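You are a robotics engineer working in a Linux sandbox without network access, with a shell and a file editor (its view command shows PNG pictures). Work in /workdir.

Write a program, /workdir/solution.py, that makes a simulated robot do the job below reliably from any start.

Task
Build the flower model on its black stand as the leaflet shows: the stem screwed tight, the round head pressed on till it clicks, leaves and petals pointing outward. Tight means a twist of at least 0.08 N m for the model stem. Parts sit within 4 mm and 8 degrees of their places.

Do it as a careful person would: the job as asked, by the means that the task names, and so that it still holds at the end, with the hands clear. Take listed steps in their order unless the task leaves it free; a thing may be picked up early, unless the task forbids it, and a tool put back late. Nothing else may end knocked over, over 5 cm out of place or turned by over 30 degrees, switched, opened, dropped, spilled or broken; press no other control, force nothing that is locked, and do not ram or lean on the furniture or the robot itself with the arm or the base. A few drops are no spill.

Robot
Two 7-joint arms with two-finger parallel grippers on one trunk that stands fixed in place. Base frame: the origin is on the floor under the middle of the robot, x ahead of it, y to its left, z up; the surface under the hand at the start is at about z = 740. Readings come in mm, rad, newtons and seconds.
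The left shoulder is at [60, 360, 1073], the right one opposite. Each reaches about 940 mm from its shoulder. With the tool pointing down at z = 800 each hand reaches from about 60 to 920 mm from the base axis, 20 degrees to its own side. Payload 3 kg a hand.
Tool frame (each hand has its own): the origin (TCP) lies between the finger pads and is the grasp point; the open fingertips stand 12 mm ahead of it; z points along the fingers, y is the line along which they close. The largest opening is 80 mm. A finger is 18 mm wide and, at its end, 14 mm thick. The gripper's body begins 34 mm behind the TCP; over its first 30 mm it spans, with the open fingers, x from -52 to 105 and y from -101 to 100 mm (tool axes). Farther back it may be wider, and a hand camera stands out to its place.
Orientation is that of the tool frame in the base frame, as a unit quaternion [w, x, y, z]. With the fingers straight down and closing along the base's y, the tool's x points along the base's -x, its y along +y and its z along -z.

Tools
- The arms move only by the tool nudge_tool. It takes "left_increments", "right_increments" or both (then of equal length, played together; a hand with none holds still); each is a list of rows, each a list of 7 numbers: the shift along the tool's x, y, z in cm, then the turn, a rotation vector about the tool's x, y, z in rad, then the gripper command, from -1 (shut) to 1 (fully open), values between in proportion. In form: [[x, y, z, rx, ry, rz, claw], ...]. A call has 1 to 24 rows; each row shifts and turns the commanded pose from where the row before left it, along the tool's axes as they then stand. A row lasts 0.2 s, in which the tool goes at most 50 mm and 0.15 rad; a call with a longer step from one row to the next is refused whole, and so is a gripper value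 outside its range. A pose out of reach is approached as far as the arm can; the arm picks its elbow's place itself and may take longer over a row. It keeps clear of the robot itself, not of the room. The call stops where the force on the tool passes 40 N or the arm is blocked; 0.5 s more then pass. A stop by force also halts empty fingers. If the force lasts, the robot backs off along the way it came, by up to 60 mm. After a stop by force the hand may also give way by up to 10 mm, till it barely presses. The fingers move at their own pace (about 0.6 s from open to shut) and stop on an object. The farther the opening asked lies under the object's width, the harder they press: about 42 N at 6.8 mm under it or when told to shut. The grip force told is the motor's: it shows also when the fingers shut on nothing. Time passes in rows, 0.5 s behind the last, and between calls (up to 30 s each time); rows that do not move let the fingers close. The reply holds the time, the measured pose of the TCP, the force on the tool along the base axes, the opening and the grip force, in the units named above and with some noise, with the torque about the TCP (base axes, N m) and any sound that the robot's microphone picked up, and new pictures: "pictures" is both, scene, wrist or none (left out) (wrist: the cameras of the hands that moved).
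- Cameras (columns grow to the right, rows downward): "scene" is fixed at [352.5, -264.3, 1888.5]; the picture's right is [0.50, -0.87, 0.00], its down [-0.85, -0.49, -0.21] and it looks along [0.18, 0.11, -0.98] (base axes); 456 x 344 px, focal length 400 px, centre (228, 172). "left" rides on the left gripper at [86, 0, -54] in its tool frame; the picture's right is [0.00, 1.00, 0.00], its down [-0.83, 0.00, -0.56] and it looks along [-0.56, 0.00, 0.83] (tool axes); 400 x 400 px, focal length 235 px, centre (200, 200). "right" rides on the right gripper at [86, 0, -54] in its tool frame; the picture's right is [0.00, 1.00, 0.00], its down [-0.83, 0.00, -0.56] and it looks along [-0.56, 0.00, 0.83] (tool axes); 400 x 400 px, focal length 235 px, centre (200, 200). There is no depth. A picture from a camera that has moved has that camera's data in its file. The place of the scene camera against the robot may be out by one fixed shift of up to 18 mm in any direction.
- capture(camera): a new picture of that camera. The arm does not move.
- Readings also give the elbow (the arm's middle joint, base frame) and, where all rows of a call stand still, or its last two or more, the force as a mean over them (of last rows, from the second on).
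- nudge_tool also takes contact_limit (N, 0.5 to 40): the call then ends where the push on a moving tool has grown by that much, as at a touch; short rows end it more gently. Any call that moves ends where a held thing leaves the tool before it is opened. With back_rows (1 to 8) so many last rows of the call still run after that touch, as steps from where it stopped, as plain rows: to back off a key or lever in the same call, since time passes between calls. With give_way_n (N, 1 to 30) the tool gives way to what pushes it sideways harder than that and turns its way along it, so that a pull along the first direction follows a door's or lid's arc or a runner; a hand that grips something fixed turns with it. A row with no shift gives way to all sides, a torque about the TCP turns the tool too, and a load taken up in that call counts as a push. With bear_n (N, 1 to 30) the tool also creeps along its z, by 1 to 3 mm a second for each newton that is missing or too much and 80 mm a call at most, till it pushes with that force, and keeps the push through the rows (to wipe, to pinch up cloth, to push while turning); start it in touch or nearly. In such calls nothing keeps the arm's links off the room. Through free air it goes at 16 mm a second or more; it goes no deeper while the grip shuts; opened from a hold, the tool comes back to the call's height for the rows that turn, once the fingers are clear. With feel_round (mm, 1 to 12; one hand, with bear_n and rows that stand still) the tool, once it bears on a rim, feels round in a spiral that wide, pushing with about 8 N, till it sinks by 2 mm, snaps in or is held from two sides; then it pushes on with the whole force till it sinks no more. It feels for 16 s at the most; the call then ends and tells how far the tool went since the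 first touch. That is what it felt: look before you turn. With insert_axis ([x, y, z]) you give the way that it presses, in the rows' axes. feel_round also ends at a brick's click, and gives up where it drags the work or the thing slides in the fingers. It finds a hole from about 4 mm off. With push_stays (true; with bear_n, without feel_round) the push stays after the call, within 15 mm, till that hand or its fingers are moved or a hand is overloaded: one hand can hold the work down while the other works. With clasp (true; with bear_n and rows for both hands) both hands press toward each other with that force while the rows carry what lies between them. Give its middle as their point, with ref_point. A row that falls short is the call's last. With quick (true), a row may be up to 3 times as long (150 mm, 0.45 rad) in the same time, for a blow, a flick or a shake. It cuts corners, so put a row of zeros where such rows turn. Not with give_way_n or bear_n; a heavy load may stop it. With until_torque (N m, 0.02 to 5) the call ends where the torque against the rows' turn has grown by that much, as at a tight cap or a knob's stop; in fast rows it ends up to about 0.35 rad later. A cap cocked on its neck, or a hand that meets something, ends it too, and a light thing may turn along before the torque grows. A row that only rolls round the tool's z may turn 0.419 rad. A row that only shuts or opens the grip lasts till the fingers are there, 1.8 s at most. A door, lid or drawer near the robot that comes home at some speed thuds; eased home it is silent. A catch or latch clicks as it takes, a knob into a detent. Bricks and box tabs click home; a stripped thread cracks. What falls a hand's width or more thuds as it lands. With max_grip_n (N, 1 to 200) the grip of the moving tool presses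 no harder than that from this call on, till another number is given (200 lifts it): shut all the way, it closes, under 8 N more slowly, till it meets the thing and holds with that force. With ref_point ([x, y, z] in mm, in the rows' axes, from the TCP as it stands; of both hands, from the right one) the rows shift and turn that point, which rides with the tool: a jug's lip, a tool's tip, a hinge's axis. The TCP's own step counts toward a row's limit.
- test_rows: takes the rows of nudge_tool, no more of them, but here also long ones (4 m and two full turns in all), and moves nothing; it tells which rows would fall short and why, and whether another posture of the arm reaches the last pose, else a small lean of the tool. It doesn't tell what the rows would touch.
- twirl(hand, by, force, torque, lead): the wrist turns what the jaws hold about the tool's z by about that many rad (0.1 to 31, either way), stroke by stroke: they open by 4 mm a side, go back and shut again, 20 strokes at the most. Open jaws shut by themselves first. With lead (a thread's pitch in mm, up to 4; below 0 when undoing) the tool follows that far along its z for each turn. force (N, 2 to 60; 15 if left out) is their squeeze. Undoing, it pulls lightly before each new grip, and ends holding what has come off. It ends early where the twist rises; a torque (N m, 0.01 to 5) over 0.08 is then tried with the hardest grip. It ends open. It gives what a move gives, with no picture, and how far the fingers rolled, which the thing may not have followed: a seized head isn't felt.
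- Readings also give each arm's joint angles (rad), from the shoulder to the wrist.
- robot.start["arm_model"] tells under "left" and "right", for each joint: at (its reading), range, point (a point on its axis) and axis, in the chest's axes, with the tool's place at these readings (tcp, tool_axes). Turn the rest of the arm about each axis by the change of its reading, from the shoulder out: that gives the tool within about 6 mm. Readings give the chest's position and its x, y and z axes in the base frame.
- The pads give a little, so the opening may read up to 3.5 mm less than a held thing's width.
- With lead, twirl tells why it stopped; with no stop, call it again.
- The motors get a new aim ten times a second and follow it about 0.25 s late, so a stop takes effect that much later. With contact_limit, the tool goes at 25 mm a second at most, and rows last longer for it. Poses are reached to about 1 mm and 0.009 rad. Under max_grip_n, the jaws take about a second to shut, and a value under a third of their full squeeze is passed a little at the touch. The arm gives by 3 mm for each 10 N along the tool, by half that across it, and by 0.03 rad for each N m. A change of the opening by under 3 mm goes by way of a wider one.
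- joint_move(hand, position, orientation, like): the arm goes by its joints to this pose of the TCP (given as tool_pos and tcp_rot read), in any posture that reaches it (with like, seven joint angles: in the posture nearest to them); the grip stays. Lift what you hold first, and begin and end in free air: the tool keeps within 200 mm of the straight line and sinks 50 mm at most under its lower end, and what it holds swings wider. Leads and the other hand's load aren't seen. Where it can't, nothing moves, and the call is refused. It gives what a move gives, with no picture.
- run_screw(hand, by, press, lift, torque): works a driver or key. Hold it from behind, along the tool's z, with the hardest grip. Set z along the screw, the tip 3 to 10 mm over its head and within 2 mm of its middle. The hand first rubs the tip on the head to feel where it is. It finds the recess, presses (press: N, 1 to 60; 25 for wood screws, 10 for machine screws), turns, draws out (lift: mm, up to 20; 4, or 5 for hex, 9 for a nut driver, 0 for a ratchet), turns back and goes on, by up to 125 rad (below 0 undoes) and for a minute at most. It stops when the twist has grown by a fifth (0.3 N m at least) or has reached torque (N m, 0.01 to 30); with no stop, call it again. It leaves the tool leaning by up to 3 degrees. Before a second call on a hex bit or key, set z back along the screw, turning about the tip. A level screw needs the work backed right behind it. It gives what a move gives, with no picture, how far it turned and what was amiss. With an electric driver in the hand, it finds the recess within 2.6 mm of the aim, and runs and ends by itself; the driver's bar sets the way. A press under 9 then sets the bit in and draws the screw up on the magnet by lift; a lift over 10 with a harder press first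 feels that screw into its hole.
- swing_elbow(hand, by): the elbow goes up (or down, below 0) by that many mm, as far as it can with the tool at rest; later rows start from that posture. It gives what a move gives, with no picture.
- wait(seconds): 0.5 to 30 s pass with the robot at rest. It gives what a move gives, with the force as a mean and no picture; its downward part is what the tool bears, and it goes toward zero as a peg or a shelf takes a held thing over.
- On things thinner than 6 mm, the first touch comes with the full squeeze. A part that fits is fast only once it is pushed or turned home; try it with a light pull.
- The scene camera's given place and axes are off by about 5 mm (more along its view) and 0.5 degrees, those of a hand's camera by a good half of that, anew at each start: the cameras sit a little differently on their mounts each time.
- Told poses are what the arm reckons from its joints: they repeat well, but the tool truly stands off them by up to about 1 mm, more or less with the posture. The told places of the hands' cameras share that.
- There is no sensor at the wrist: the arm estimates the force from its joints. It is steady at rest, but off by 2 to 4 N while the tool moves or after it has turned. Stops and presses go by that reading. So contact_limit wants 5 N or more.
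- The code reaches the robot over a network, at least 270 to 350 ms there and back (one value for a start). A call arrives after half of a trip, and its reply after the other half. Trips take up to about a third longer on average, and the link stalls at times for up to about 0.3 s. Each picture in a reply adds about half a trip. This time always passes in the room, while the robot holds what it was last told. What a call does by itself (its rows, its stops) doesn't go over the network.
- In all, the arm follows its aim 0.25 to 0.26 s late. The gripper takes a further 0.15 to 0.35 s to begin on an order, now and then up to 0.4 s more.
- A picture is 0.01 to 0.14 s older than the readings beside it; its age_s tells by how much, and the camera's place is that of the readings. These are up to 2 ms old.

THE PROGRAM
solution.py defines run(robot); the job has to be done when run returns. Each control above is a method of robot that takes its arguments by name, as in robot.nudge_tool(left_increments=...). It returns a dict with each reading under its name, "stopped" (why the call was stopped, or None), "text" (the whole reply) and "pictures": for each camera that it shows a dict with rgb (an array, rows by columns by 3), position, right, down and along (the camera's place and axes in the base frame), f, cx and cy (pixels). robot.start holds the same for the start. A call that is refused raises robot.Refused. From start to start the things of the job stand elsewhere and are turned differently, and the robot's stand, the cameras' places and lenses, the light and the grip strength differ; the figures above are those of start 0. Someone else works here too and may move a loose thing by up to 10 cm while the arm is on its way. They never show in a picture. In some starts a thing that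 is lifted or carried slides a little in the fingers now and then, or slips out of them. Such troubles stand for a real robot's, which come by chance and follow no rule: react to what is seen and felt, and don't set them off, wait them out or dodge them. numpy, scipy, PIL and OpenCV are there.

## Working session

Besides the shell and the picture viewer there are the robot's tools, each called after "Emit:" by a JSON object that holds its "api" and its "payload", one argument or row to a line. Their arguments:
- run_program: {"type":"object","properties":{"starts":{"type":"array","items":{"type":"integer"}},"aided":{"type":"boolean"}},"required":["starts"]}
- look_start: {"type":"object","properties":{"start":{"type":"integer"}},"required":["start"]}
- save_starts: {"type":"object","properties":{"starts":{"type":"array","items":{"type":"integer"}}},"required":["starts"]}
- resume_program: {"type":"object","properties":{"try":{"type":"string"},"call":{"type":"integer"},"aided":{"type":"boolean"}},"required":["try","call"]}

Start 0 reads:
time: 0.0
left_tool_pos: [408.7, 37.0, 1052.5]
left_tcp_rot: [0.0, 0.0, 1.0, 0.0]
left_ft_force: [0.0, 0.0, 0.0]
left_moment: [0.0, 0.0, 0.0]
left_gripper_width: 80.2
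left_grip_force: 0.1
left_joint angles: [0.607, -0.195, 0.136, 2.339, 0.031, 0.997, 0.723]
left_elbow: [69.0, 340.2, 1399.0]
right_tool_pos: [484.6, -488.2, 1047.7]
right_tcp_rot: [-0.001, 0.0, 1.0, 0.0]
right_ft_force: [0.0, 0.0, 0.0]
right_moment: [0.0, 0.0, 0.0]
right_gripper_width: 80.2
right_grip_force: 0.0
right_joint angles: [-0.297, -0.284, 0.003, 2.443, 0.002, 0.984, -0.295]
right_elbow: [51.0, -357.0, 1399.1]
chest position: [-0.1, -0.0, 1073.1]
chest axes: [[1.0, 0.0, 0.0], [0.0, 1.0, 0.0], [0.0, 0.0, 1.0]]
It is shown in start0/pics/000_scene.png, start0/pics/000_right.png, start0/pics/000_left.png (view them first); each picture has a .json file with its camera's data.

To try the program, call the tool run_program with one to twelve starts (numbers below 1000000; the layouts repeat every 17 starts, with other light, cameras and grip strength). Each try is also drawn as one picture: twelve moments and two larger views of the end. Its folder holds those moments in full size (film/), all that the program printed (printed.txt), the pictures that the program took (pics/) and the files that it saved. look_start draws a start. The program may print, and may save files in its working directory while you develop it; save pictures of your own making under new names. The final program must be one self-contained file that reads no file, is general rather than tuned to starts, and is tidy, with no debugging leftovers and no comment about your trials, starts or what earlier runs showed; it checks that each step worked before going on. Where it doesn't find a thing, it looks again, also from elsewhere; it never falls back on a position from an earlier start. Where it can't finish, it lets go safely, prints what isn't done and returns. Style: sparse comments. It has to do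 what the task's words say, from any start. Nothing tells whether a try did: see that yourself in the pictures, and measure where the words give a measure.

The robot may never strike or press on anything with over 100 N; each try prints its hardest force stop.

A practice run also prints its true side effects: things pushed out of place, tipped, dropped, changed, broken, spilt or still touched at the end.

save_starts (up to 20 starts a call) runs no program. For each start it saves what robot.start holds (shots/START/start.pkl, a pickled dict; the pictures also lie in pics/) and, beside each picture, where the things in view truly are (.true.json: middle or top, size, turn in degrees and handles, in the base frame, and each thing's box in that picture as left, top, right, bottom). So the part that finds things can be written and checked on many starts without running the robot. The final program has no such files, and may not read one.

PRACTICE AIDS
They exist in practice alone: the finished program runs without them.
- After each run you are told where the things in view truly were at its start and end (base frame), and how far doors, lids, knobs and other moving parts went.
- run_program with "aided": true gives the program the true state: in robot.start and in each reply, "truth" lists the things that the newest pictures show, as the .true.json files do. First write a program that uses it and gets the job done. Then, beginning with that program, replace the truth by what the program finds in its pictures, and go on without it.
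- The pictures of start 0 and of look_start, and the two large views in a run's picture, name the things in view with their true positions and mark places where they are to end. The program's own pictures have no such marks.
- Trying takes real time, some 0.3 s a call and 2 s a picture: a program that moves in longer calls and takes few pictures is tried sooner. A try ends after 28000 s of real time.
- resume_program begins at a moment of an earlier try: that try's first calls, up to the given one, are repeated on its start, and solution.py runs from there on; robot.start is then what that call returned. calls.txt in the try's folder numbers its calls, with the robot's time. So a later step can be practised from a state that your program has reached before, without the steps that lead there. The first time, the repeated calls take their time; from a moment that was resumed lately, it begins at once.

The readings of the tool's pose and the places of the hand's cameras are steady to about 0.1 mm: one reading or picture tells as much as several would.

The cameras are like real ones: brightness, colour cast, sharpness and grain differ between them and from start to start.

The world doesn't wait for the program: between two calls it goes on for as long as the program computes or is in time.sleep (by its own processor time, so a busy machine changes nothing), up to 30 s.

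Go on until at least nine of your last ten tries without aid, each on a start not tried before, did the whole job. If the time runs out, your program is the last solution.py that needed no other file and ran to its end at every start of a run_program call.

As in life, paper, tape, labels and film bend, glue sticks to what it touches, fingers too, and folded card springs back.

```bash
cd /workdir; ls -laR . | head -50; cat start0/pics/*.json; nproc; free -g
```

```text
.:
total 16
drwxr-xr-x  4 agent agent 4096 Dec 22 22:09 .
drwxr-xr-x 22 root  root  4096 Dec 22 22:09 ..
drwxr-xr-x  2 agent agent 4096 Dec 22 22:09 pics
drwxr-xr-x  3 agent agent 4096 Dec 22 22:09 start0

./pics:
total 8
drwxr-xr-x 2 agent agent 4096 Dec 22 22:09 .
drwxr-xr-x 4 agent agent 4096 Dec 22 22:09 ..

./start0:
total 12
drwxr-xr-x 3 agent agent 4096 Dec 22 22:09 .
drwxr-xr-x 4 agent agent 4096 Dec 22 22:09 ..
drwxr-xr-x 2 agent agent 4096 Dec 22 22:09 pics

./start0/pics:
total 672
drwxr-xr-x 2 agent agent   4096 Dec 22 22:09 .
drwxr-xr-x 3 agent agent   4096 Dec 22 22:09 ..
-rw-r--r-- 1 agent agent    192 Jan  1  1970 000_left.json
-rw-r--r-- 1 agent agent 218036 Jan  1  1970 000_left.png
-rw-r--r-- 1 agent agent    191 Jan  1  1970 000_right.json
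-rw-r--r-- 1 agent agent 198814 Jan  1  1970 000_right.png
-rw-r--r-- 1 agent agent    196 Jan  1  1970 000_scene.json
-rw-r--r-- 1 agent agent 241678 Jan  1  1970 000_scene.png
{"position": [323.5, 36.7, 1107.0], "right": [0.0005, 1.0, -0.001], "down": [0.8279, 0.0002, 0.5608], "along": [0.5608, -0.0011, -0.8279], "f": 235.2, "cx": 200.0, "cy": 200.0, "age_s": 0.019}{"position": [398.7, -487.9, 1101.6], "right": [0.0001, 1.0, -0.0005], "down": [0.8284, 0.0002, 0.56], "along": [0.56, -0.0004, -0.8284], "f": 235.2, "cx": 200.0, "cy": 200.0, "age_s": 0.041}{"position": [352.5, -264.3, 1888.5], "right": [0.5009, -0.8655, 0.0], "down": [-0.8456, -0.4894, -0.2131], "along": [0.1845, 0.1068, -0.977], "f": 400.4, "cx": 228.0, "cy": 172.0, "age_s": 0.088}2
               total        used        free      shared  buff/cache   available
Mem:               3           0           3           0           0           3
Swap:              0           0           0
```

View /workdir/start0/pics/000_scene.png

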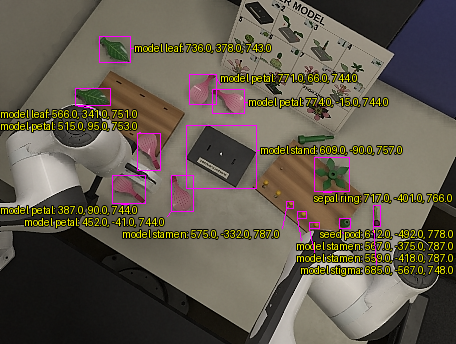

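View /workdir/start0/pics/000_right.png

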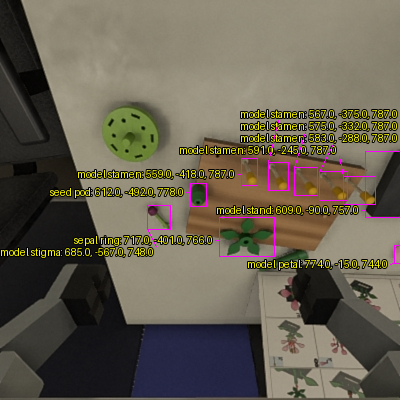

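View /workdir/start0/pics/000_left.png

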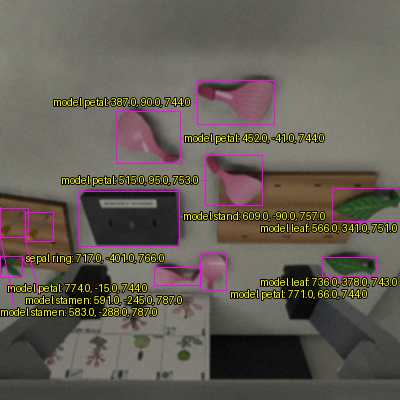

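Emit:
{"api": "save_starts", "payload": {
  "starts": [0,1,2,3,4,5,6,7,8,9,10,11,12,13,14,15,16]
}}

```text
shots/0: start.pkl, pics/000_scene.true.json, pics/000_right.true.json, pics/000_left.true.json
shots/1: start.pkl, pics/000_scene.true.json, pics/000_right.true.json, pics/000_left.true.json
shots/2: start.pkl, pics/000_scene.true.json, pics/000_right.true.json, pics/000_left.true.json
shots/3: start.pkl, pics/000_scene.true.json, pics/000_right.true.json, pics/000_left.true.json
shots/4: start.pkl, pics/000_scene.true.json, pics/000_right.true.json, pics/000_left.true.json
shots/5: start.pkl, pics/000_scene.true.json, pics/000_right.true.json, pics/000_left.true.json
shots/6: start.pkl, pics/000_scene.true.json, pics/000_right.true.json, pics/000_left.true.json
shots/7: start.pkl, pics/000_scene.true.json, pics/000_right.true.json, pics/000_left.true.json
shots/8: start.pkl, pics/000_scene.true.json, pics/000_right.true.json, pics/000_left.true.json
shots/9: start.pkl, pics/000_scene.true.json, pics/000_right.true.json, pics/000_left.true.json
shots/10: start.pkl, pics/000_scene.true.json, pics/000_right.true.json, pics/000_left.true.json
shots/11: start.pkl, pics/000_scene.true.json, pics/000_right.true.json, pics/000_left.true.json
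shots/12: start.pkl, pics/000_scene.true.json, pics/000_right.true.json, pics/000_left.true.json
shots/13: start.pkl, pics/000_scene.true.json, pics/000_right.true.json, pics/000_left.true.json
shots/14: start.pkl, pics/000_scene.true.json, pics/000_right.true.json, pics/000_left.true.json
shots/15: start.pkl, pics/000_scene.true.json, pics/000_right.true.json, pics/000_left.true.json
shots/16: start.pkl, pics/000_scene.true.json, pics/000_right.true.json, pics/000_left.true.json
```

Emit:
{"api": "look_start", "payload": {
  "start": 1
}}

```text
time: 0.0
left_tool_pos: [652.2, 112.7, 1042.3]
left_tcp_rot: [0.0, 0.001, 1.0, 0.0]
left_ft_force: [0.0, 0.0, 0.0]
left_moment: [0.0, 0.0, 0.0]
left_gripper_width: 80.0
left_grip_force: 0.0
left_joint angles: [0.344, 0.307, 0.058, 1.735, -0.021, 1.101, 0.407]
left_elbow: [222.0, 297.0, 1348.9]
right_tool_pos: [508.7, -460.4, 1025.6]
right_tcp_rot: [0.0, 0.0, 1.0, 0.0]
right_ft_force: [0.0, 0.0, 0.0]
right_moment: [0.0, 0.0, 0.0]
right_gripper_width: 80.0
right_grip_force: 0.0
right_joint angles: [-0.234, -0.206, 0.014, 2.426, 0.003, 0.92, -0.223]
right_elbow: [76.0, -362.9, 1399.0]
chest position: [-0.2, 0.1, 1073.1]
chest axes: [[1.0, -0.0002, 0.0], [0.0002, 1.0, 0.0], [0.0, 0.0, 1.0]]
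pictures: runs/002_start1/pics/000_scene.png, runs/002_start1/pics/000_right.png, runs/002_start1/pics/000_left.png
```

```bash
cd /workdir; ls shots/0/pics; for f in shots/0/pics/*.true.json; do echo $f; cat $f; echo; done; python3 -c "
import pickle
d=pickle.load(open('shots/0/start.pkl','rb'))
for k,v in d.items():
    if k=='pictures':
        for c,p in v.items(): print(c,{a:(b if a!='rgb' else b.shape) for a,b in p.items()})
    else: print(k,v)
"; python3 -V; pip list 2>/dev/null; which gcc g++ cc clang
```

```text
000_left.json
000_left.png
000_left.true.json
000_right.json
000_right.png
000_right.true.json
000_scene.json
000_scene.png
000_scene.true.json
shots/0/pics/000_left.true.json
{"time_s": 0.0, "things": [{"name": "model stand", "centre": [609.0, -90.0, 757.0], "size": [170.0, 120.0, 35.0], "yaw": -90.0, "tilt": 0, "foot_top_z": [740.0, 775.0], "box": [79, 191, 179, 246]}, {"name": "model leaf", "centre": [736.0, 378.0, 743.0], "size": [106.0, 54.0, 57.0], "yaw": -97.0, "tilt": 28, "foot_top_z": [693.0, 792.0], "box": [322, 257, 376, 276]}, {"name": "model leaf", "centre": [566.0, 341.0, 751.0], "size": [106.0, 54.0, 57.0], "yaw": -77.0, "tilt": 19, "foot_top_z": [707.0, 795.0], "box": [332, 188, 400, 221]}, {"name": "sepal ring", "centre": [717.0, -401.0, 766.0], "size": [99.0, 104.0, 16.0], "yaw": 0.0, "tilt": 0, "foot_top_z": [758.0, 774.0], "box": [0, 256, 22, 277]}, {"name": "seed pod", "centre": [612.0, -492.0, 778.0], "size": [27.0, 27.0, 40.0], "yaw": -27.0, "tilt": 0, "foot_top_z": [758.0, 798.0]}, {"name": "model petal", "centre": [387.0, 90.0, 744.0], "size": [91.0, 57.0, 73.0], "yaw": 80.0, "tilt": 38, "foot_top_z": [687.0, 800.0], "box": [197, 80, 274, 124]}, {"name": "model petal", "centre": [774.0, -15.0, 744.0], "size": [91.0, 57.0, 73.0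], "yaw": -91.0, "tilt": 38, "foot_top_z": [687.0, 800.0], "box": [154, 267, 201, 285]}, {"name": "model petal", "centre": [452.0, -41.0, 744.0], "size": [91.0, 57.0, 73.0], "yaw": -129.0, "tilt": 38, "foot_top_z": [687.0, 800.0], "box": [116, 111, 180, 163]}, {"name": "model petal", "centre": [515.0, 95.0, 753.0], "size": [91.0, 57.0, 73.0], "yaw": 53.0, "tilt": 28, "foot_top_z": [699.0, 806.0], "box": [205, 155, 262, 205]}, {"name": "model petal", "centre": [771.0, 66.0, 744.0], "size": [91.0, 57.0, 73.0], "yaw": 177.0, "tilt": 38, "foot_top_z": [687.0, 800.0], "box": [200, 253, 226, 290]}, {"name": "model stamen", "centre": [591.0, -245.0, 787.0], "size": [12.0, 12.0, 80.0], "yaw": -100.0, "tilt": 0, "foot_top_z": [747.0, 827.0], "box": [25, 212, 53, 241]}, {"name": "model stamen", "centre": [583.0, -288.0, 787.0], "size": [12.0, 12.0, 80.0], "yaw": -100.0, "tilt": 0, "foot_top_z": [747.0, 827.0], "box": [0, 208, 28, 237]}, {"name": "model stamen", "centre": [575.0, -332.0, 787.0], "size": [12.0, 12.0, 80.0], "yaw": -101.0, "tilt": 0, "foot_top_z": [747.0, 827.0]}, {"name": "model stamen", "centre": [567.0, -375.0, 787.0], "size": [12.0, 12.0, 80.0], "yaw": -101.0, "tilt": 0, "foot_top_z": [747.0, 827.0]}, {"name": "model stamen", "centre": [559.0, -418.0, 787.0], "size": [12.0, 12.0, 80.0], "yaw": -101.0, "tilt": 0, "foot_top_z": [747.0, 827.0]}, {"name": "model stigma", "centre": [685.0, -567.0, 748.0], "size": [18.0, 18.0, 64.0], "yaw": -61.0, "tilt": 86, "foot_top_z": [735.0, 760.0]}]}
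shots/0/pics/000_right.true.json
{"time_s": 0.0, "things": [{"name": "model stand", "centre": [609.0, -90.0, 757.0], "size": [170.0, 120.0, 35.0], "yaw": -90.0, "tilt": 0, "foot_top_z": [740.0, 775.0], "box": [365, 151, 400, 217]}, {"name": "model leaf", "centre": [736.0, 378.0, 743.0], "size": [106.0, 54.0, 57.0], "yaw": -97.0, "tilt": 28, "foot_top_z": [693.0, 792.0]}, {"name": "model leaf", "centre": [566.0, 341.0, 751.0], "size": [106.0, 54.0, 57.0], "yaw": -77.0, "tilt": 19, "foot_top_z": [707.0, 795.0]}, {"name": "sepal ring", "centre": [717.0, -401.0, 766.0], "size": [99.0, 104.0, 16.0], "yaw": 0.0, "tilt": 0, "foot_top_z": [758.0, 774.0], "box": [219, 217, 274, 256]}, {"name": "seed pod", "centre": [612.0, -492.0, 778.0], "size": [27.0, 27.0, 40.0], "yaw": -27.0, "tilt": 0, "foot_top_z": [758.0, 798.0], "box": [190, 183, 206, 206]}, {"name": "model petal", "centre": [387.0, 90.0, 744.0], "size": [91.0, 57.0, 73.0], "yaw": 80.0, "tilt": 38, "foot_top_z": [687.0, 800.0]}, {"name": "model petal", "centre": [774.0, -15.0, 744.0], "size": [91.0, 57.0, 73.0], "yaw": -91.0, "tilt": 38, "foot_top_z": [687.0, 800.0], "box": [394, 245, 400, 263]}, {"name": "model petal", "centre": [452.0, -41.0, 744.0], "size": [91.0, 57.0, 73.0], "yaw": -129.0, "tilt": 38, "foot_top_z": [687.0, 800.0]}, {"name": "model petal", "centre": [515.0, 95.0, 753.0], "size": [91.0, 57.0, 73.0], "yaw": 53.0, "tilt": 28, "foot_top_z": [699.0, 806.0]}, {"name": "model petal", "centre": [771.0, 66.0, 744.0], "size": [91.0, 57.0, 73.0], "yaw": 177.0, "tilt": 38, "foot_top_z": [687.0, 800.0]}, {"name": "model stamen", "centre": [591.0, -245.0, 787.0], "size": [12.0, 12.0, 80.0], "yaw": -100.0, "tilt": 0, "foot_top_z": [747.0, 827.0], "box": [343, 176, 375, 204]}, {"name": "model stamen", "centre": [583.0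, -288.0, 787.0], "size": [12.0, 12.0, 80.0], "yaw": -100.0, "tilt": 0, "foot_top_z": [747.0, 827.0], "box": [319, 171, 347, 200]}, {"name": "model stamen", "centre": [575.0, -332.0, 787.0], "size": [12.0, 12.0, 80.0], "yaw": -101.0, "tilt": 0, "foot_top_z": [747.0, 827.0], "box": [294, 167, 317, 195]}, {"name": "model stamen", "centre": [567.0, -375.0, 787.0], "size": [12.0, 12.0, 80.0], "yaw": -101.0, "tilt": 0, "foot_top_z": [747.0, 827.0], "box": [268, 162, 288, 190]}, {"name": "model stamen", "centre": [559.0, -418.0, 787.0], "size": [12.0, 12.0, 80.0], "yaw": -101.0, "tilt": 0, "foot_top_z": [747.0, 827.0], "box": [241, 158, 257, 185]}, {"name": "model stigma", "centre": [685.0, -567.0, 748.0], "size": [18.0, 18.0, 64.0], "yaw": -61.0, "tilt": 86, "foot_top_z": [735.0, 760.0], "box": [147, 205, 170, 229]}]}
shots/0/pics/000_scene.true.json
{"time_s": 0.0, "things": [{"name": "model stand", "centre": [609.0, -90.0, 757.0], "size": [170.0, 120.0, 35.0], "yaw": -90.0, "tilt": 0, "foot_top_z": [740.0, 775.0], "box": [186, 125, 256, 188]}, {"name": "model leaf", "centre": [736.0, 378.0, 743.0], "size": [106.0, 54.0, 57.0], "yaw": -97.0, "tilt": 28, "foot_top_z": [693.0, 792.0], "box": [99, 36, 130, 62]}, {"name": "model leaf", "centre": [566.0, 341.0, 751.0], "size": [106.0, 54.0, 57.0], "yaw": -77.0, "tilt": 19, "foot_top_z": [707.0, 795.0], "box": [75, 88, 110, 105]}, {"name": "sepal ring", "centre": [717.0, -401.0, 766.0], "size": [99.0, 104.0, 16.0], "yaw": 0.0, "tilt": 0, "foot_top_z": [758.0, 774.0], "box": [314, 157, 349, 191]}, {"name": "seed pod", "centre": [612.0, -492.0, 778.0], "size": [27.0, 27.0, 40.0], "yaw": -27.0, "tilt": 0, "foot_top_z": [758.0, 798.0], "box": [339, 218, 350, 228]}, {"name": "model petal", "centre": [387.0, 90.0, 744.0], "size": [91.0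, 57.0, 73.0], "yaw": 80.0, "tilt": 38, "foot_top_z": [687.0, 800.0], "box": [112, 175, 145, 203]}, {"name": "model petal", "centre": [774.0, -15.0, 744.0], "size": [91.0, 57.0, 73.0], "yaw": -91.0, "tilt": 38, "foot_top_z": [687.0, 800.0], "box": [212, 89, 244, 113]}, {"name": "model petal", "centre": [452.0, -41.0, 744.0], "size": [91.0, 57.0, 73.0], "yaw": -129.0, "tilt": 38, "foot_top_z": [687.0, 800.0], "box": [171, 175, 193, 211]}, {"name": "model petal", "centre": [515.0, 95.0, 753.0], "size": [91.0, 57.0, 73.0], "yaw": 53.0, "tilt": 28, "foot_top_z": [699.0, 806.0], "box": [137, 133, 160, 170]}, {"name": "model petal", "centre": [771.0, 66.0, 744.0], "size": [91.0, 57.0, 73.0], "yaw": 177.0, "tilt": 38, "foot_top_z": [687.0, 800.0], "box": [189, 74, 216, 104]}, {"name": "model stamen", "centre": [591.0, -245.0, 787.0], "size": [12.0, 12.0, 80.0], "yaw": -100.0, "tilt": 0, "foot_top_z": [747.0, 827.0]}, {"name": "model stamen", "centre": [583.0, -288.0, 787.0], "size": [12.0, 12.0, 80.0], "yaw": -100.0, "tilt": 0, "foot_top_z": [747.0, 827.0]}, {"name": "model stamen", "centre": [575.0, -332.0, 787.0], "size": [12.0, 12.0, 80.0], "yaw": -101.0, "tilt": 0, "foot_top_z": [747.0, 827.0], "box": [286, 201, 293, 208]}, {"name": "model stamen", "centre": [567.0, -375.0, 787.0], "size": [12.0, 12.0, 80.0], "yaw": -101.0, "tilt": 0, "foot_top_z": [747.0, 827.0], "box": [297, 211, 306, 218]}, {"name": "model stamen", "centre": [559.0, -418.0, 787.0], "size": [12.0, 12.0, 80.0], "yaw": -101.0, "tilt": 0, "foot_top_z": [747.0, 827.0], "box": [309, 222, 319, 228]}, {"name": "model stigma", "centre": [685.0, -567.0, 748.0], "size": [18.0, 18.0, 64.0], "yaw": -61.0, "tilt": 86, "foot_top_z": [735.0, 760.0], "box": [373, 205, 380, 226]}]}
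stopped None
text time: 0.0
left_tool_pos: [408.7, 37.0, 1052.5]
left_tcp_rot: [0.0, 0.0, 1.0, 0.0]
left_ft_force: [0.0, 0.0, 0.0]
left_moment: [0.0, 0.0, 0.0]
left_gripper_width: 80.2
left_grip_force: 0.1
left_joint angles: [0.607, -0.195, 0.136, 2.339, 0.031, 0.997, 0.723]
left_elbow: [69.0, 340.2, 1399.0]
right_tool_pos: [484.6, -488.2, 1047.7]
right_tcp_rot: [-0.001, 0.0, 1.0, 0.0]
right_ft_force: [0.0, 0.0, 0.0]
right_moment: [0.0, 0.0, 0.0]
right_gripper_width: 80.2
right_grip_force: 0.0
right_joint angles: [-0.297, -0.284, 0.003, 2.443, 0.002, 0.984, -0.295]
right_elbow: [51.0, -357.0, 1399.1]
chest position: [-0.1, -0.0, 1073.1]
chest axes: [[1.0, 0.0, 0.0], [0.0, 1.0, 0.0], [0.0, 0.0, 1.0]]
time 0.0
left_tool_pos [408.7, 37.0, 1052.5]
left_tcp_rot [0.0, 0.0, 1.0, 0.0]
left_ft_force [0.0, 0.0, 0.0]
left_moment [0.0, 0.0, 0.0]
left_gripper_width 80.2
left_grip_force 0.1
left_joint angles [0.607, -0.195, 0.136, 2.339, 0.031, 0.997, 0.723]
left_elbow [69.0, 340.2, 1399.0]
right_tool_pos [484.6, -488.2, 1047.7]
right_tcp_rot [-0.001, 0.0, 1.0, 0.0]
right_ft_force [0.0, 0.0, 0.0]
right_moment [0.0, 0.0, 0.0]
right_gripper_width 80.2
right_grip_force 0.0
right_joint angles [-0.297, -0.284, 0.003, 2.443, 0.002, 0.984, -0.295]
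right_elbow [51.0, -357.0, 1399.1]
chest position [-0.1, -0.0, 1073.1]
chest axes [[1.0, 0.0, 0.0], [0.0, 1.0, 0.0], [0.0, 0.0, 1.0]]
scene {'position': array([ 352.5, -264.3, 1888.5]), 'right': array([ 0.5009, -0.8655,  0.    ]), 'down': array([-0.8456, -0.4894, -0.2131]), 'along': array([ 0.1845,  0.1068, -0.977 ]), 'f': 400.4, 'cx': 228.0, 'cy': 172.0, 'age_s': 0.088, 'rgb': (344, 456, 3)}
right {'position': array([ 398.7, -487.9, 1101.6]), 'right': array([ 1.e-04,  1.e+00, -5.e-04]), 'down': array([8.284e-01, 2.000e-04, 5.600e-01]), 'along': array([ 5.600e-01, -4.000e-04, -8.284e-01]), 'f': 235.2, 'cx': 200.0, 'cy': 200.0, 'age_s': 0.041, 'rgb': (400, 400, 3)}
left {'position': array([ 323.5,   36.7, 1107. ]), 'right': array([ 5.e-04,  1.e+00, -1.e-03]), 'down': array([8.279e-01, 2.000e-04, 5.608e-01]), 'along': array([ 0.5608, -0.0011, -0.8279]), 'f': 235.2, 'cx': 200.0, 'cy': 200.0, 'age_s': 0.019, 'rgb': (400, 400, 3)}
arm_model {'left': {'at': [0.60668, -0.1953, 0.13526, 2.33857, 0.03142, 0.99711, 0.72274], 'range': [[-2.86234, 2.86234], [-1.72788, 1.72788], [-2.86234, 2.86234], [0.10472, 3.03687], [-2.86234, 2.86234], [-0.57596, 3.12414], [-3.64774, 2.07694]], 'point': [[60.0, 360.0, 0.0], [60.0, 360.0, 0.0], [9.6, 395.0, 310.0], [69.1, 340.1, 325.9], [342.9, 95.3, 186.6], [342.9, 95.3, 186.6], [408.9, 37.1, 79.6]], 'axis': [[0.0, 0.0, -1.0], [0.5702, 0.8215, 0.0], [0.1594, -0.1107, -0.981], [0.6737, 0.7385, 0.0262], [-0.6299, 0.5554, 0.5429], [0.6612, 0.7502, -0.0002], [0.0003, 0.0, 1.0]], 'slides': [False, False, False, False, False, False, False], 'tcp': [408.9, 37.1, -20.4], 'tool_axes': [[-1.0, -0.0002, 0.0003], [-0.0002, 1.0, 0.0], [-0.0003, 0.0, -1.0]]}, 'right': {'at': [-0.29618, -0.28414, 0.00262, 2.44364, 0.00105, 0.98367, -0.29461], 'range': [[-2.86234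, 2.86234], [-1.72788, 1.72788], [-2.86234, 2.86234], [0.10472, 3.03687], [-2.86234, 2.86234], [-0.57596, 3.12414], [-3.64774, 2.07694]], 'point': [[60.0, -360.0, 0.0], [60.0, -360.0, 0.0], [-24.7, -334.1, 303.3], [51.1, -357.0, 326.5], [400.6, -462.9, 181.9], [400.6, -462.9, 181.9], [484.7, -488.3, 74.7]], 'axis': [[0.0, 0.0, 1.0], [0.2919, 0.9564, 0.0], [-0.2681, 0.0818, 0.9599], [0.2894, 0.9572, -0.0008], [0.796, -0.2411, -0.5552], [0.29, 0.957, 0.0001], [-0.0014, 0.0005, -1.0]], 'slides': [False, False, False, False, False, False, False], 'tcp': [484.5, -488.3, -25.3], 'tool_axes': [[-1.0, -0.0005, 0.0014], [-0.0005, 1.0, 0.0005], [-0.0014, 0.0005, -1.0]]}}
Python 3.13.15which: no gcc in (/usr/local/sbin:/usr/local/bin:/usr/sbin:/usr/bin:/sbin:/bin)
which: no g++ in (/usr/local/sbin:/usr/local/bin:/usr/sbin:/usr/bin:/sbin:/bin)
which: no cc in (/usr/local/sbin:/usr/local/bin:/usr/sbin:/usr/bin:/sbin:/bin)
which: no clang in (/usr/local/sbin:/usr/local/bin:/usr/sbin:/usr/bin:/sbin:/bin)
```

View /workdir/runs/002_start1/pics/000_scene.png

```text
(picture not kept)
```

View /workdir/tmp/m0.png

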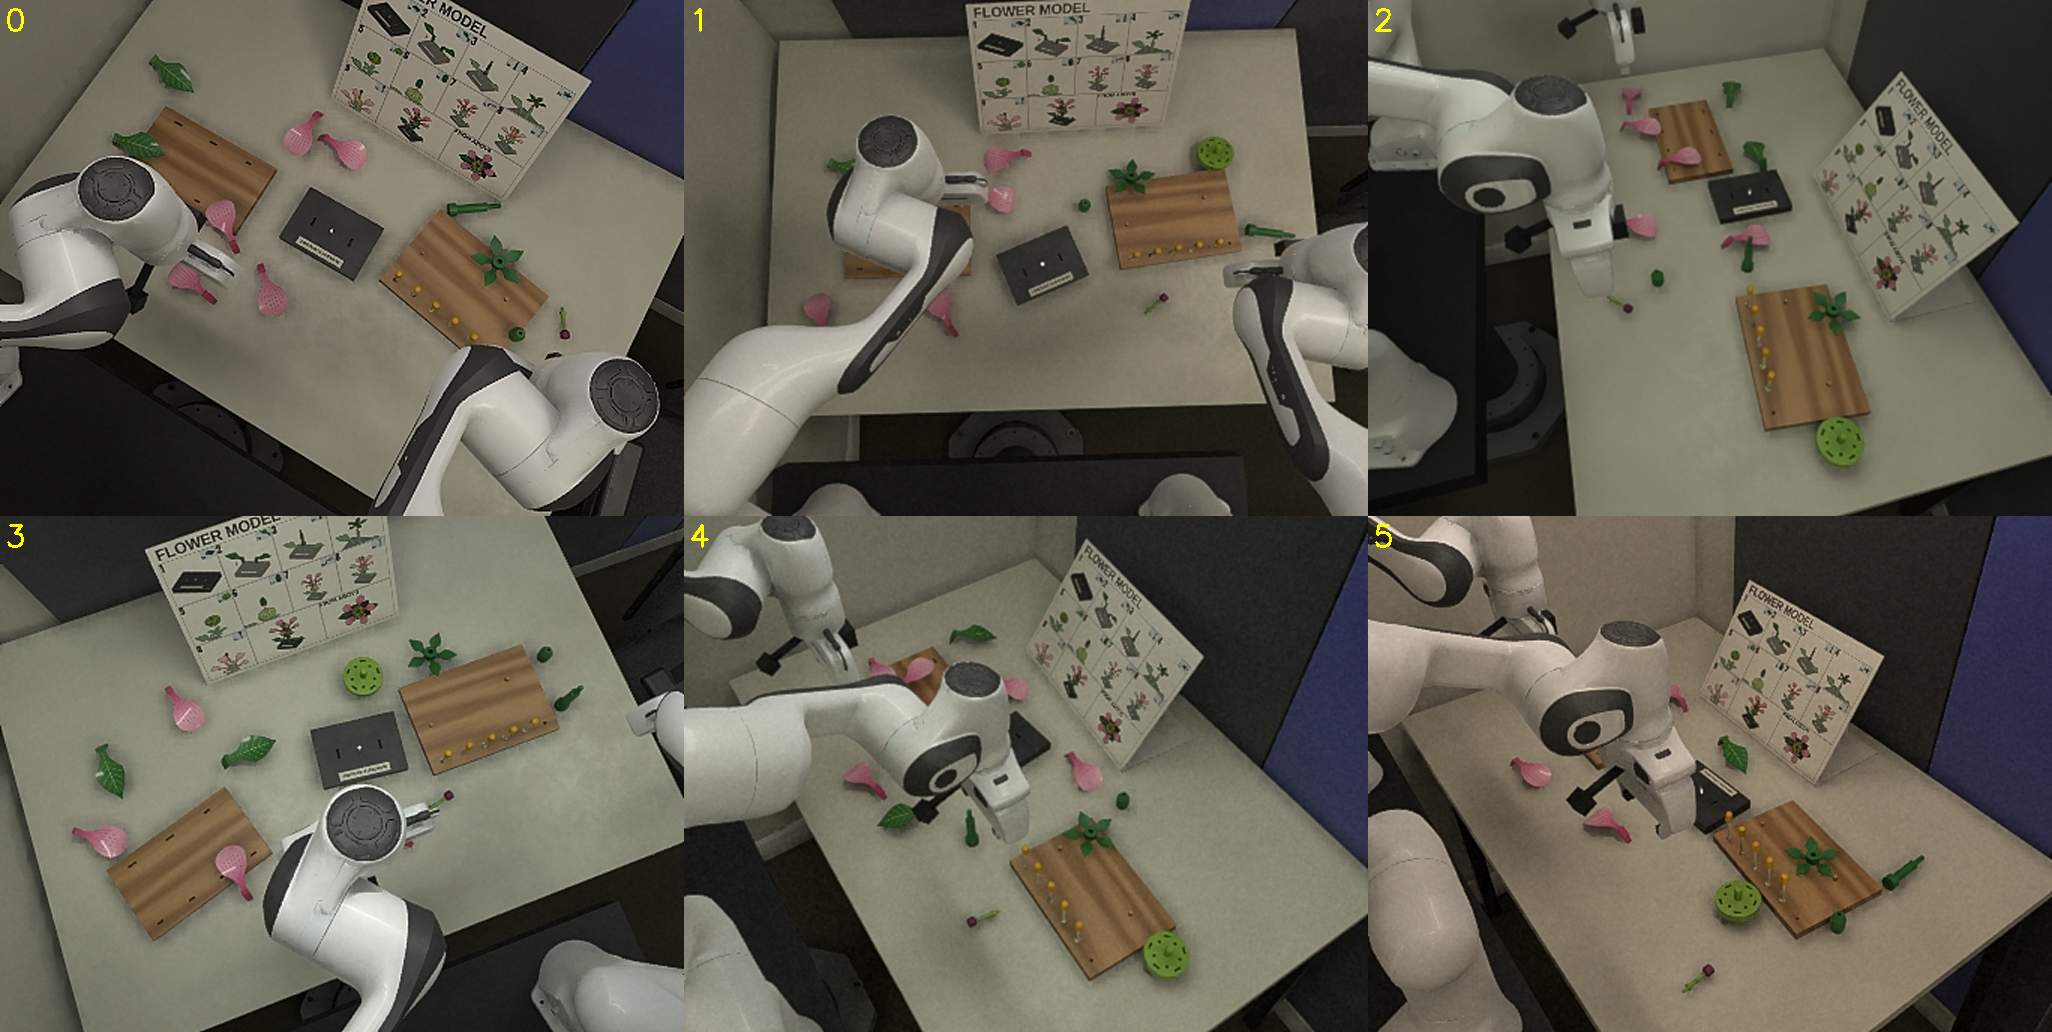

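View /workdir/tmp/m6.png

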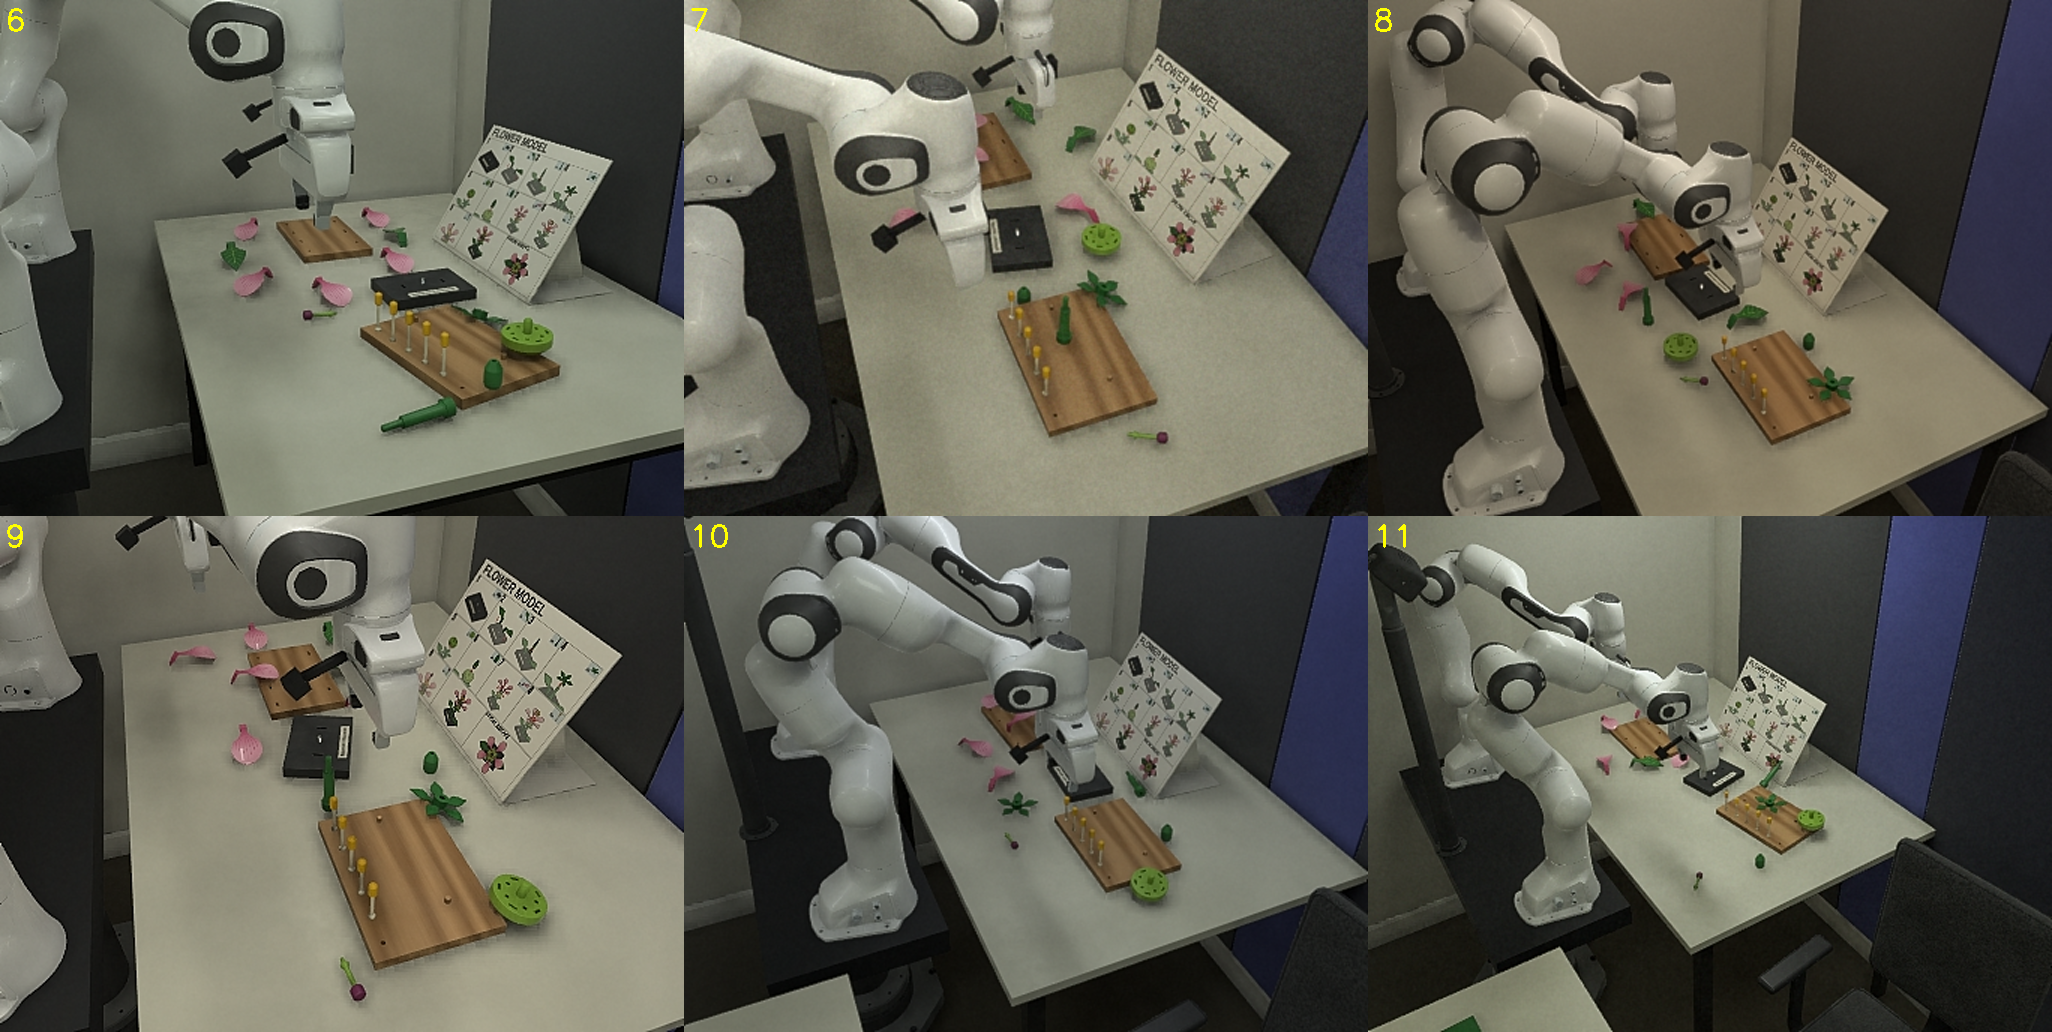

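View /workdir/tmp/m12.png

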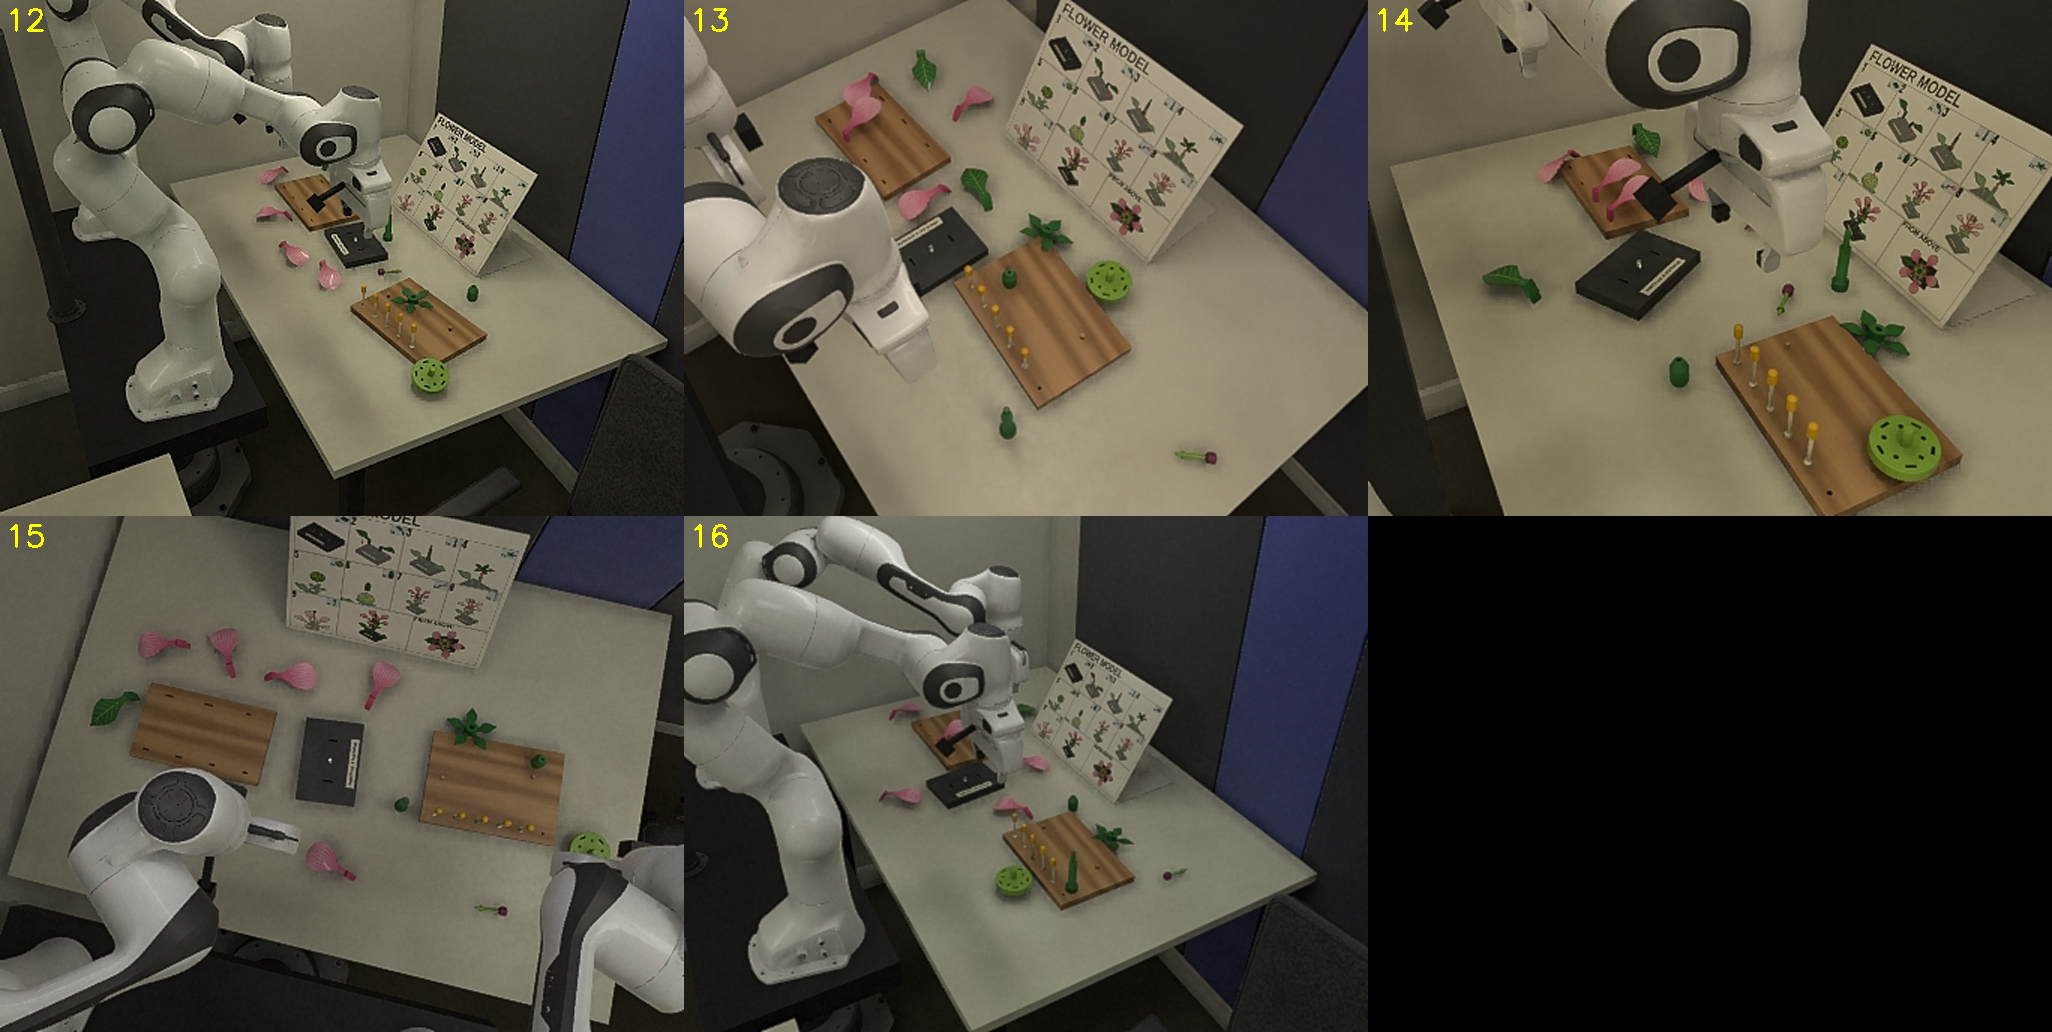

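```bash
cd /workdir; cat > dev/u.py <<'E'
import pickle, json, numpy as np, cv2, glob, os
from PIL import Image
np.set_printoptions(precision=2,suppress=True,linewidth=160)
def loadpic(path):
    p=json.load(open(path.replace('.png','.json')))
    p={k:(np.array(v,float) if isinstance(v,list) else v) for k,v in p.items()}
    p['rgb']=np.array(Image.open(path).convert('RGB')); return p
def ray(p,u,v):
    d=p['along']+p['right']*(u-p['cx'])/p['f']+p['down']*(v-p['cy'])/p['f']; return d/np.linalg.norm(d)
def onz(p,u,v,z):
    d=ray(p,u,v); return p['position']+d*(z-p['position'][2])/d[2]
def proj(p,X):
    d=np.asarray(X,float)-p['position']; z=d@p['along']
    return np.stack([p['cx']+p['f']*(d@p['right'])/z,p['cy']+p['f']*(d@p['down'])/z],-1)
def tri(obs):
    A=np.zeros((3,3));b=np.zeros(3)
    for p,u,v in obs:
        d=ray(p,u,v);M=np.eye(3)-np.outer(d,d);A+=M;b+=M@p['position']
    return np.linalg.solve(A,b)
def start(s): return pickle.load(open(f'/workdir/shots/{s}/start.pkl','rb'))
def mont(ims,cols,out,labels=None):
    h=max(i.shape[0] for i in ims);w=max(i.shape[1] for i in ims)
    rows=(len(ims)+cols-1)//cols
    M=np.zeros((rows*h,cols*w,3),np.uint8)
    for k,i in enumerate(ims):
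        i=np.ascontiguousarray(i)
        if i.ndim==2: i=np.dstack([i]*3)
        i=i.copy()
        if labels: cv2.putText(i,str(labels[k]),(3,14),0,0.5,(255,255,0),1,cv2.LINE_AA)
        M[k//cols*h:k//cols*h+i.shape[0],k%cols*w:k%cols*w+i.shape[1]]=i
    Image.fromarray(M).save(out)
E
cat > tmp/a.py <<'E'
import sys; sys.path.insert(0,'dev')
from u import *
p=start(0)['pictures']['scene']
print(onz(p,332/1.5,101/1.5,740),onz(p,501/1.5,202/1.5,740))
for z in(950,1000,1050): print(onz(p,591/1.5,78/1.5,z))
p=start(13)['pictures']['scene']
print(onz(p,(1004-684)/1.5,136/1.5,740),onz(p,(1149-684)/1.5,260/1.5,740))
for z in(950,1000,1050): print(onz(p,(1243-684)/1.5,124/1.5,z))
p=start(6)['pictures']['scene']
print(onz(p,(434)/1.5,240/1.5,740),onz(p,(531)/1.5,302/1.5,740))
for z in(950,1000,1050): print(onz(p,(612)/1.5,160/1.5,z),onz(p,(494)/1.5,124/1.5,z))
p=start(1)['pictures']['scene']
print([onz(p,(u-684)/1.5,v/1.5,740) for u,v in [(780,42),(1295,30),(1335,400),(850,414)]])
E
python3 tmp/a.py
```

```text
[847.66  46.28 740.  ] [ 827.62 -356.33  740.  ]
[1016.03 -372.58  950.  ]
[ 980.68 -366.81 1000.  ]
[ 945.33 -361.04 1050.  ]
[904.52 101.79 740.  ] [ 933.53 -305.79  740.  ]
[1125.89 -279.79  950.  ]
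[1078.2  -302.92 1000.  ]
[1030.51 -326.05 1050.  ]
[969.12 116.23 740.  ] [ 983.71 -279.21  740.  ]
[1291.73  -76.58  950.  ] [1293.08  432.99  950.  ]
[1131.2  -272.52 1000.  ] [1132.35  157.72 1000.  ]
[ 970.68 -468.46 1050.  ] [ 971.61 -117.54 1050.  ]
[array([1102.88,  516.89,  740.  ]), array([1106.02, -683.77,  740.  ]), array([ 264.74, -689.84,  740.  ]), array([258.98, 334.  , 740.  ])]
```

```bash
cd /workdir; cat > dev/base0.py <<'E'
import numpy as np, cv2, time, pickle
from scipy.spatial.transform import Rotation as Rot
np.set_printoptions(precision=2,suppress=True,linewidth=160)
def unit(v): v=np.asarray(v,float); return v/np.linalg.norm(v)
def q2R(q): return Rot.from_quat([q[1],q[2],q[3],q[0]]).as_matrix()
def R2q(R): x,y,z,w=Rot.from_matrix(R).as_quat(); return [float(w),float(x),float(y),float(z)]
def rv(v): return Rot.from_rotvec(v).as_matrix()
def Rz(d): return rv([0,0,np.radians(d)])
def Ry(d): return rv([0,np.radians(d),0])
def Rx(d): return rv([np.radians(d),0,0])
DOWN=np.diag([-1.,1,-1])
CAMP=np.array([86.,0,-54]); CAMR=np.array([[0,1,0],[-0.828,0,-0.5605],[-0.5605,0,0.828]]).T
class B:
    def __init__(s,robot):
        s.r=robot; s.last=robot.start
        s.g={h:(1.0 if s.last[h+'_grip_force']<2 and s.last[h+'_gripper_width']>75 else -1.0) for h in('left','right')}
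    def pose(s,h): return np.array(s.last[h+'_tool_pos']),q2R(s.last[h+'_tcp_rot'])
    def call(s,name,**k):
        s.last=getattr(s.r,name)(**k)
        if s.last['stopped']: print('STOP',name,s.last['stopped'])
        return s.last
    def go(s,h,p,R=None,g=None,step=40,rstep=0.14,pics=None,hold=0,**k):
        p0,R0=s.pose(h)
        if R is None: R=R0
        if g is not None: s.g[h]=g/40-1
        w=Rot.from_matrix(R0.T@R).as_rotvec(); d=np.asarray(p,float)-p0
        n=max(1,int(np.ceil(max(np.linalg.norm(d)/step,np.linalg.norm(w)/rstep))))
        rows=[[*((R0@rv(w*i/n)).T@d/n/10),*(w/n),s.g[h]] for i in range(n)]+[[0]*6+[s.g[h]]]*hold
        rows=[[float(x) for x in r] for r in rows]
        for i in range(0,len(rows),24):
            kk=dict(k)
            if pics and i+24>=len(rows): kk['pictures']=pics
            r=s.call('nudge_tool',**{h+'_increments':rows[i:i+24]},**kk)
            if r['stopped']: break
        return r
    def campose(s,c,target,yaw=None):
        a=unit(np.asarray(target,float)-c)
        right=unit(np.cross([0,0,1],a)) if yaw is None else Rz(yaw)@[0,1,0]
        right=unit(right-a*(a@right))
        C=np.stack([right,np.cross(a,right),a],1); R=C@CAMR.T
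        u,_,vt=np.linalg.svd(R); R=u@vt
        return c-R@CAMP,R
E
cat dev/base0.py > solution.py; cat >> solution.py <<'E'
def run(robot):
    b=B(robot)
    n=unit([-0.866,0.043,0.5]); up=unit([0.5,-0.025,0.866]); side=unit([0.05,1,0])
    c=np.array([911,-160,870.])
    b.go('left',[400,300,1100])
    p,R=b.campose(c+n*260,c); r=b.go('right',p,R,pics='both'); print(r['text']); print(p,list(r.keys()))
    for sv,uv in[(-130,70),(0,70),(130,70),(130,-10),(0,-10),(-130,-10),(-100,-60),(100,-60)]:
        t=c+side*sv+up*uv
        p,R=b.campose(t+n*135,t); r=b.go('right',p,R,pics='wrist'); print(p,r['right_tool_pos'],r['time'])
    t=time.process_time(); a=np.random.rand(1000,1000); a@a; print(time.process_time()-t)
    r=robot.capture(camera='right'); print(r['text'],list(r.keys()))
E
```

```text
(no output)
```

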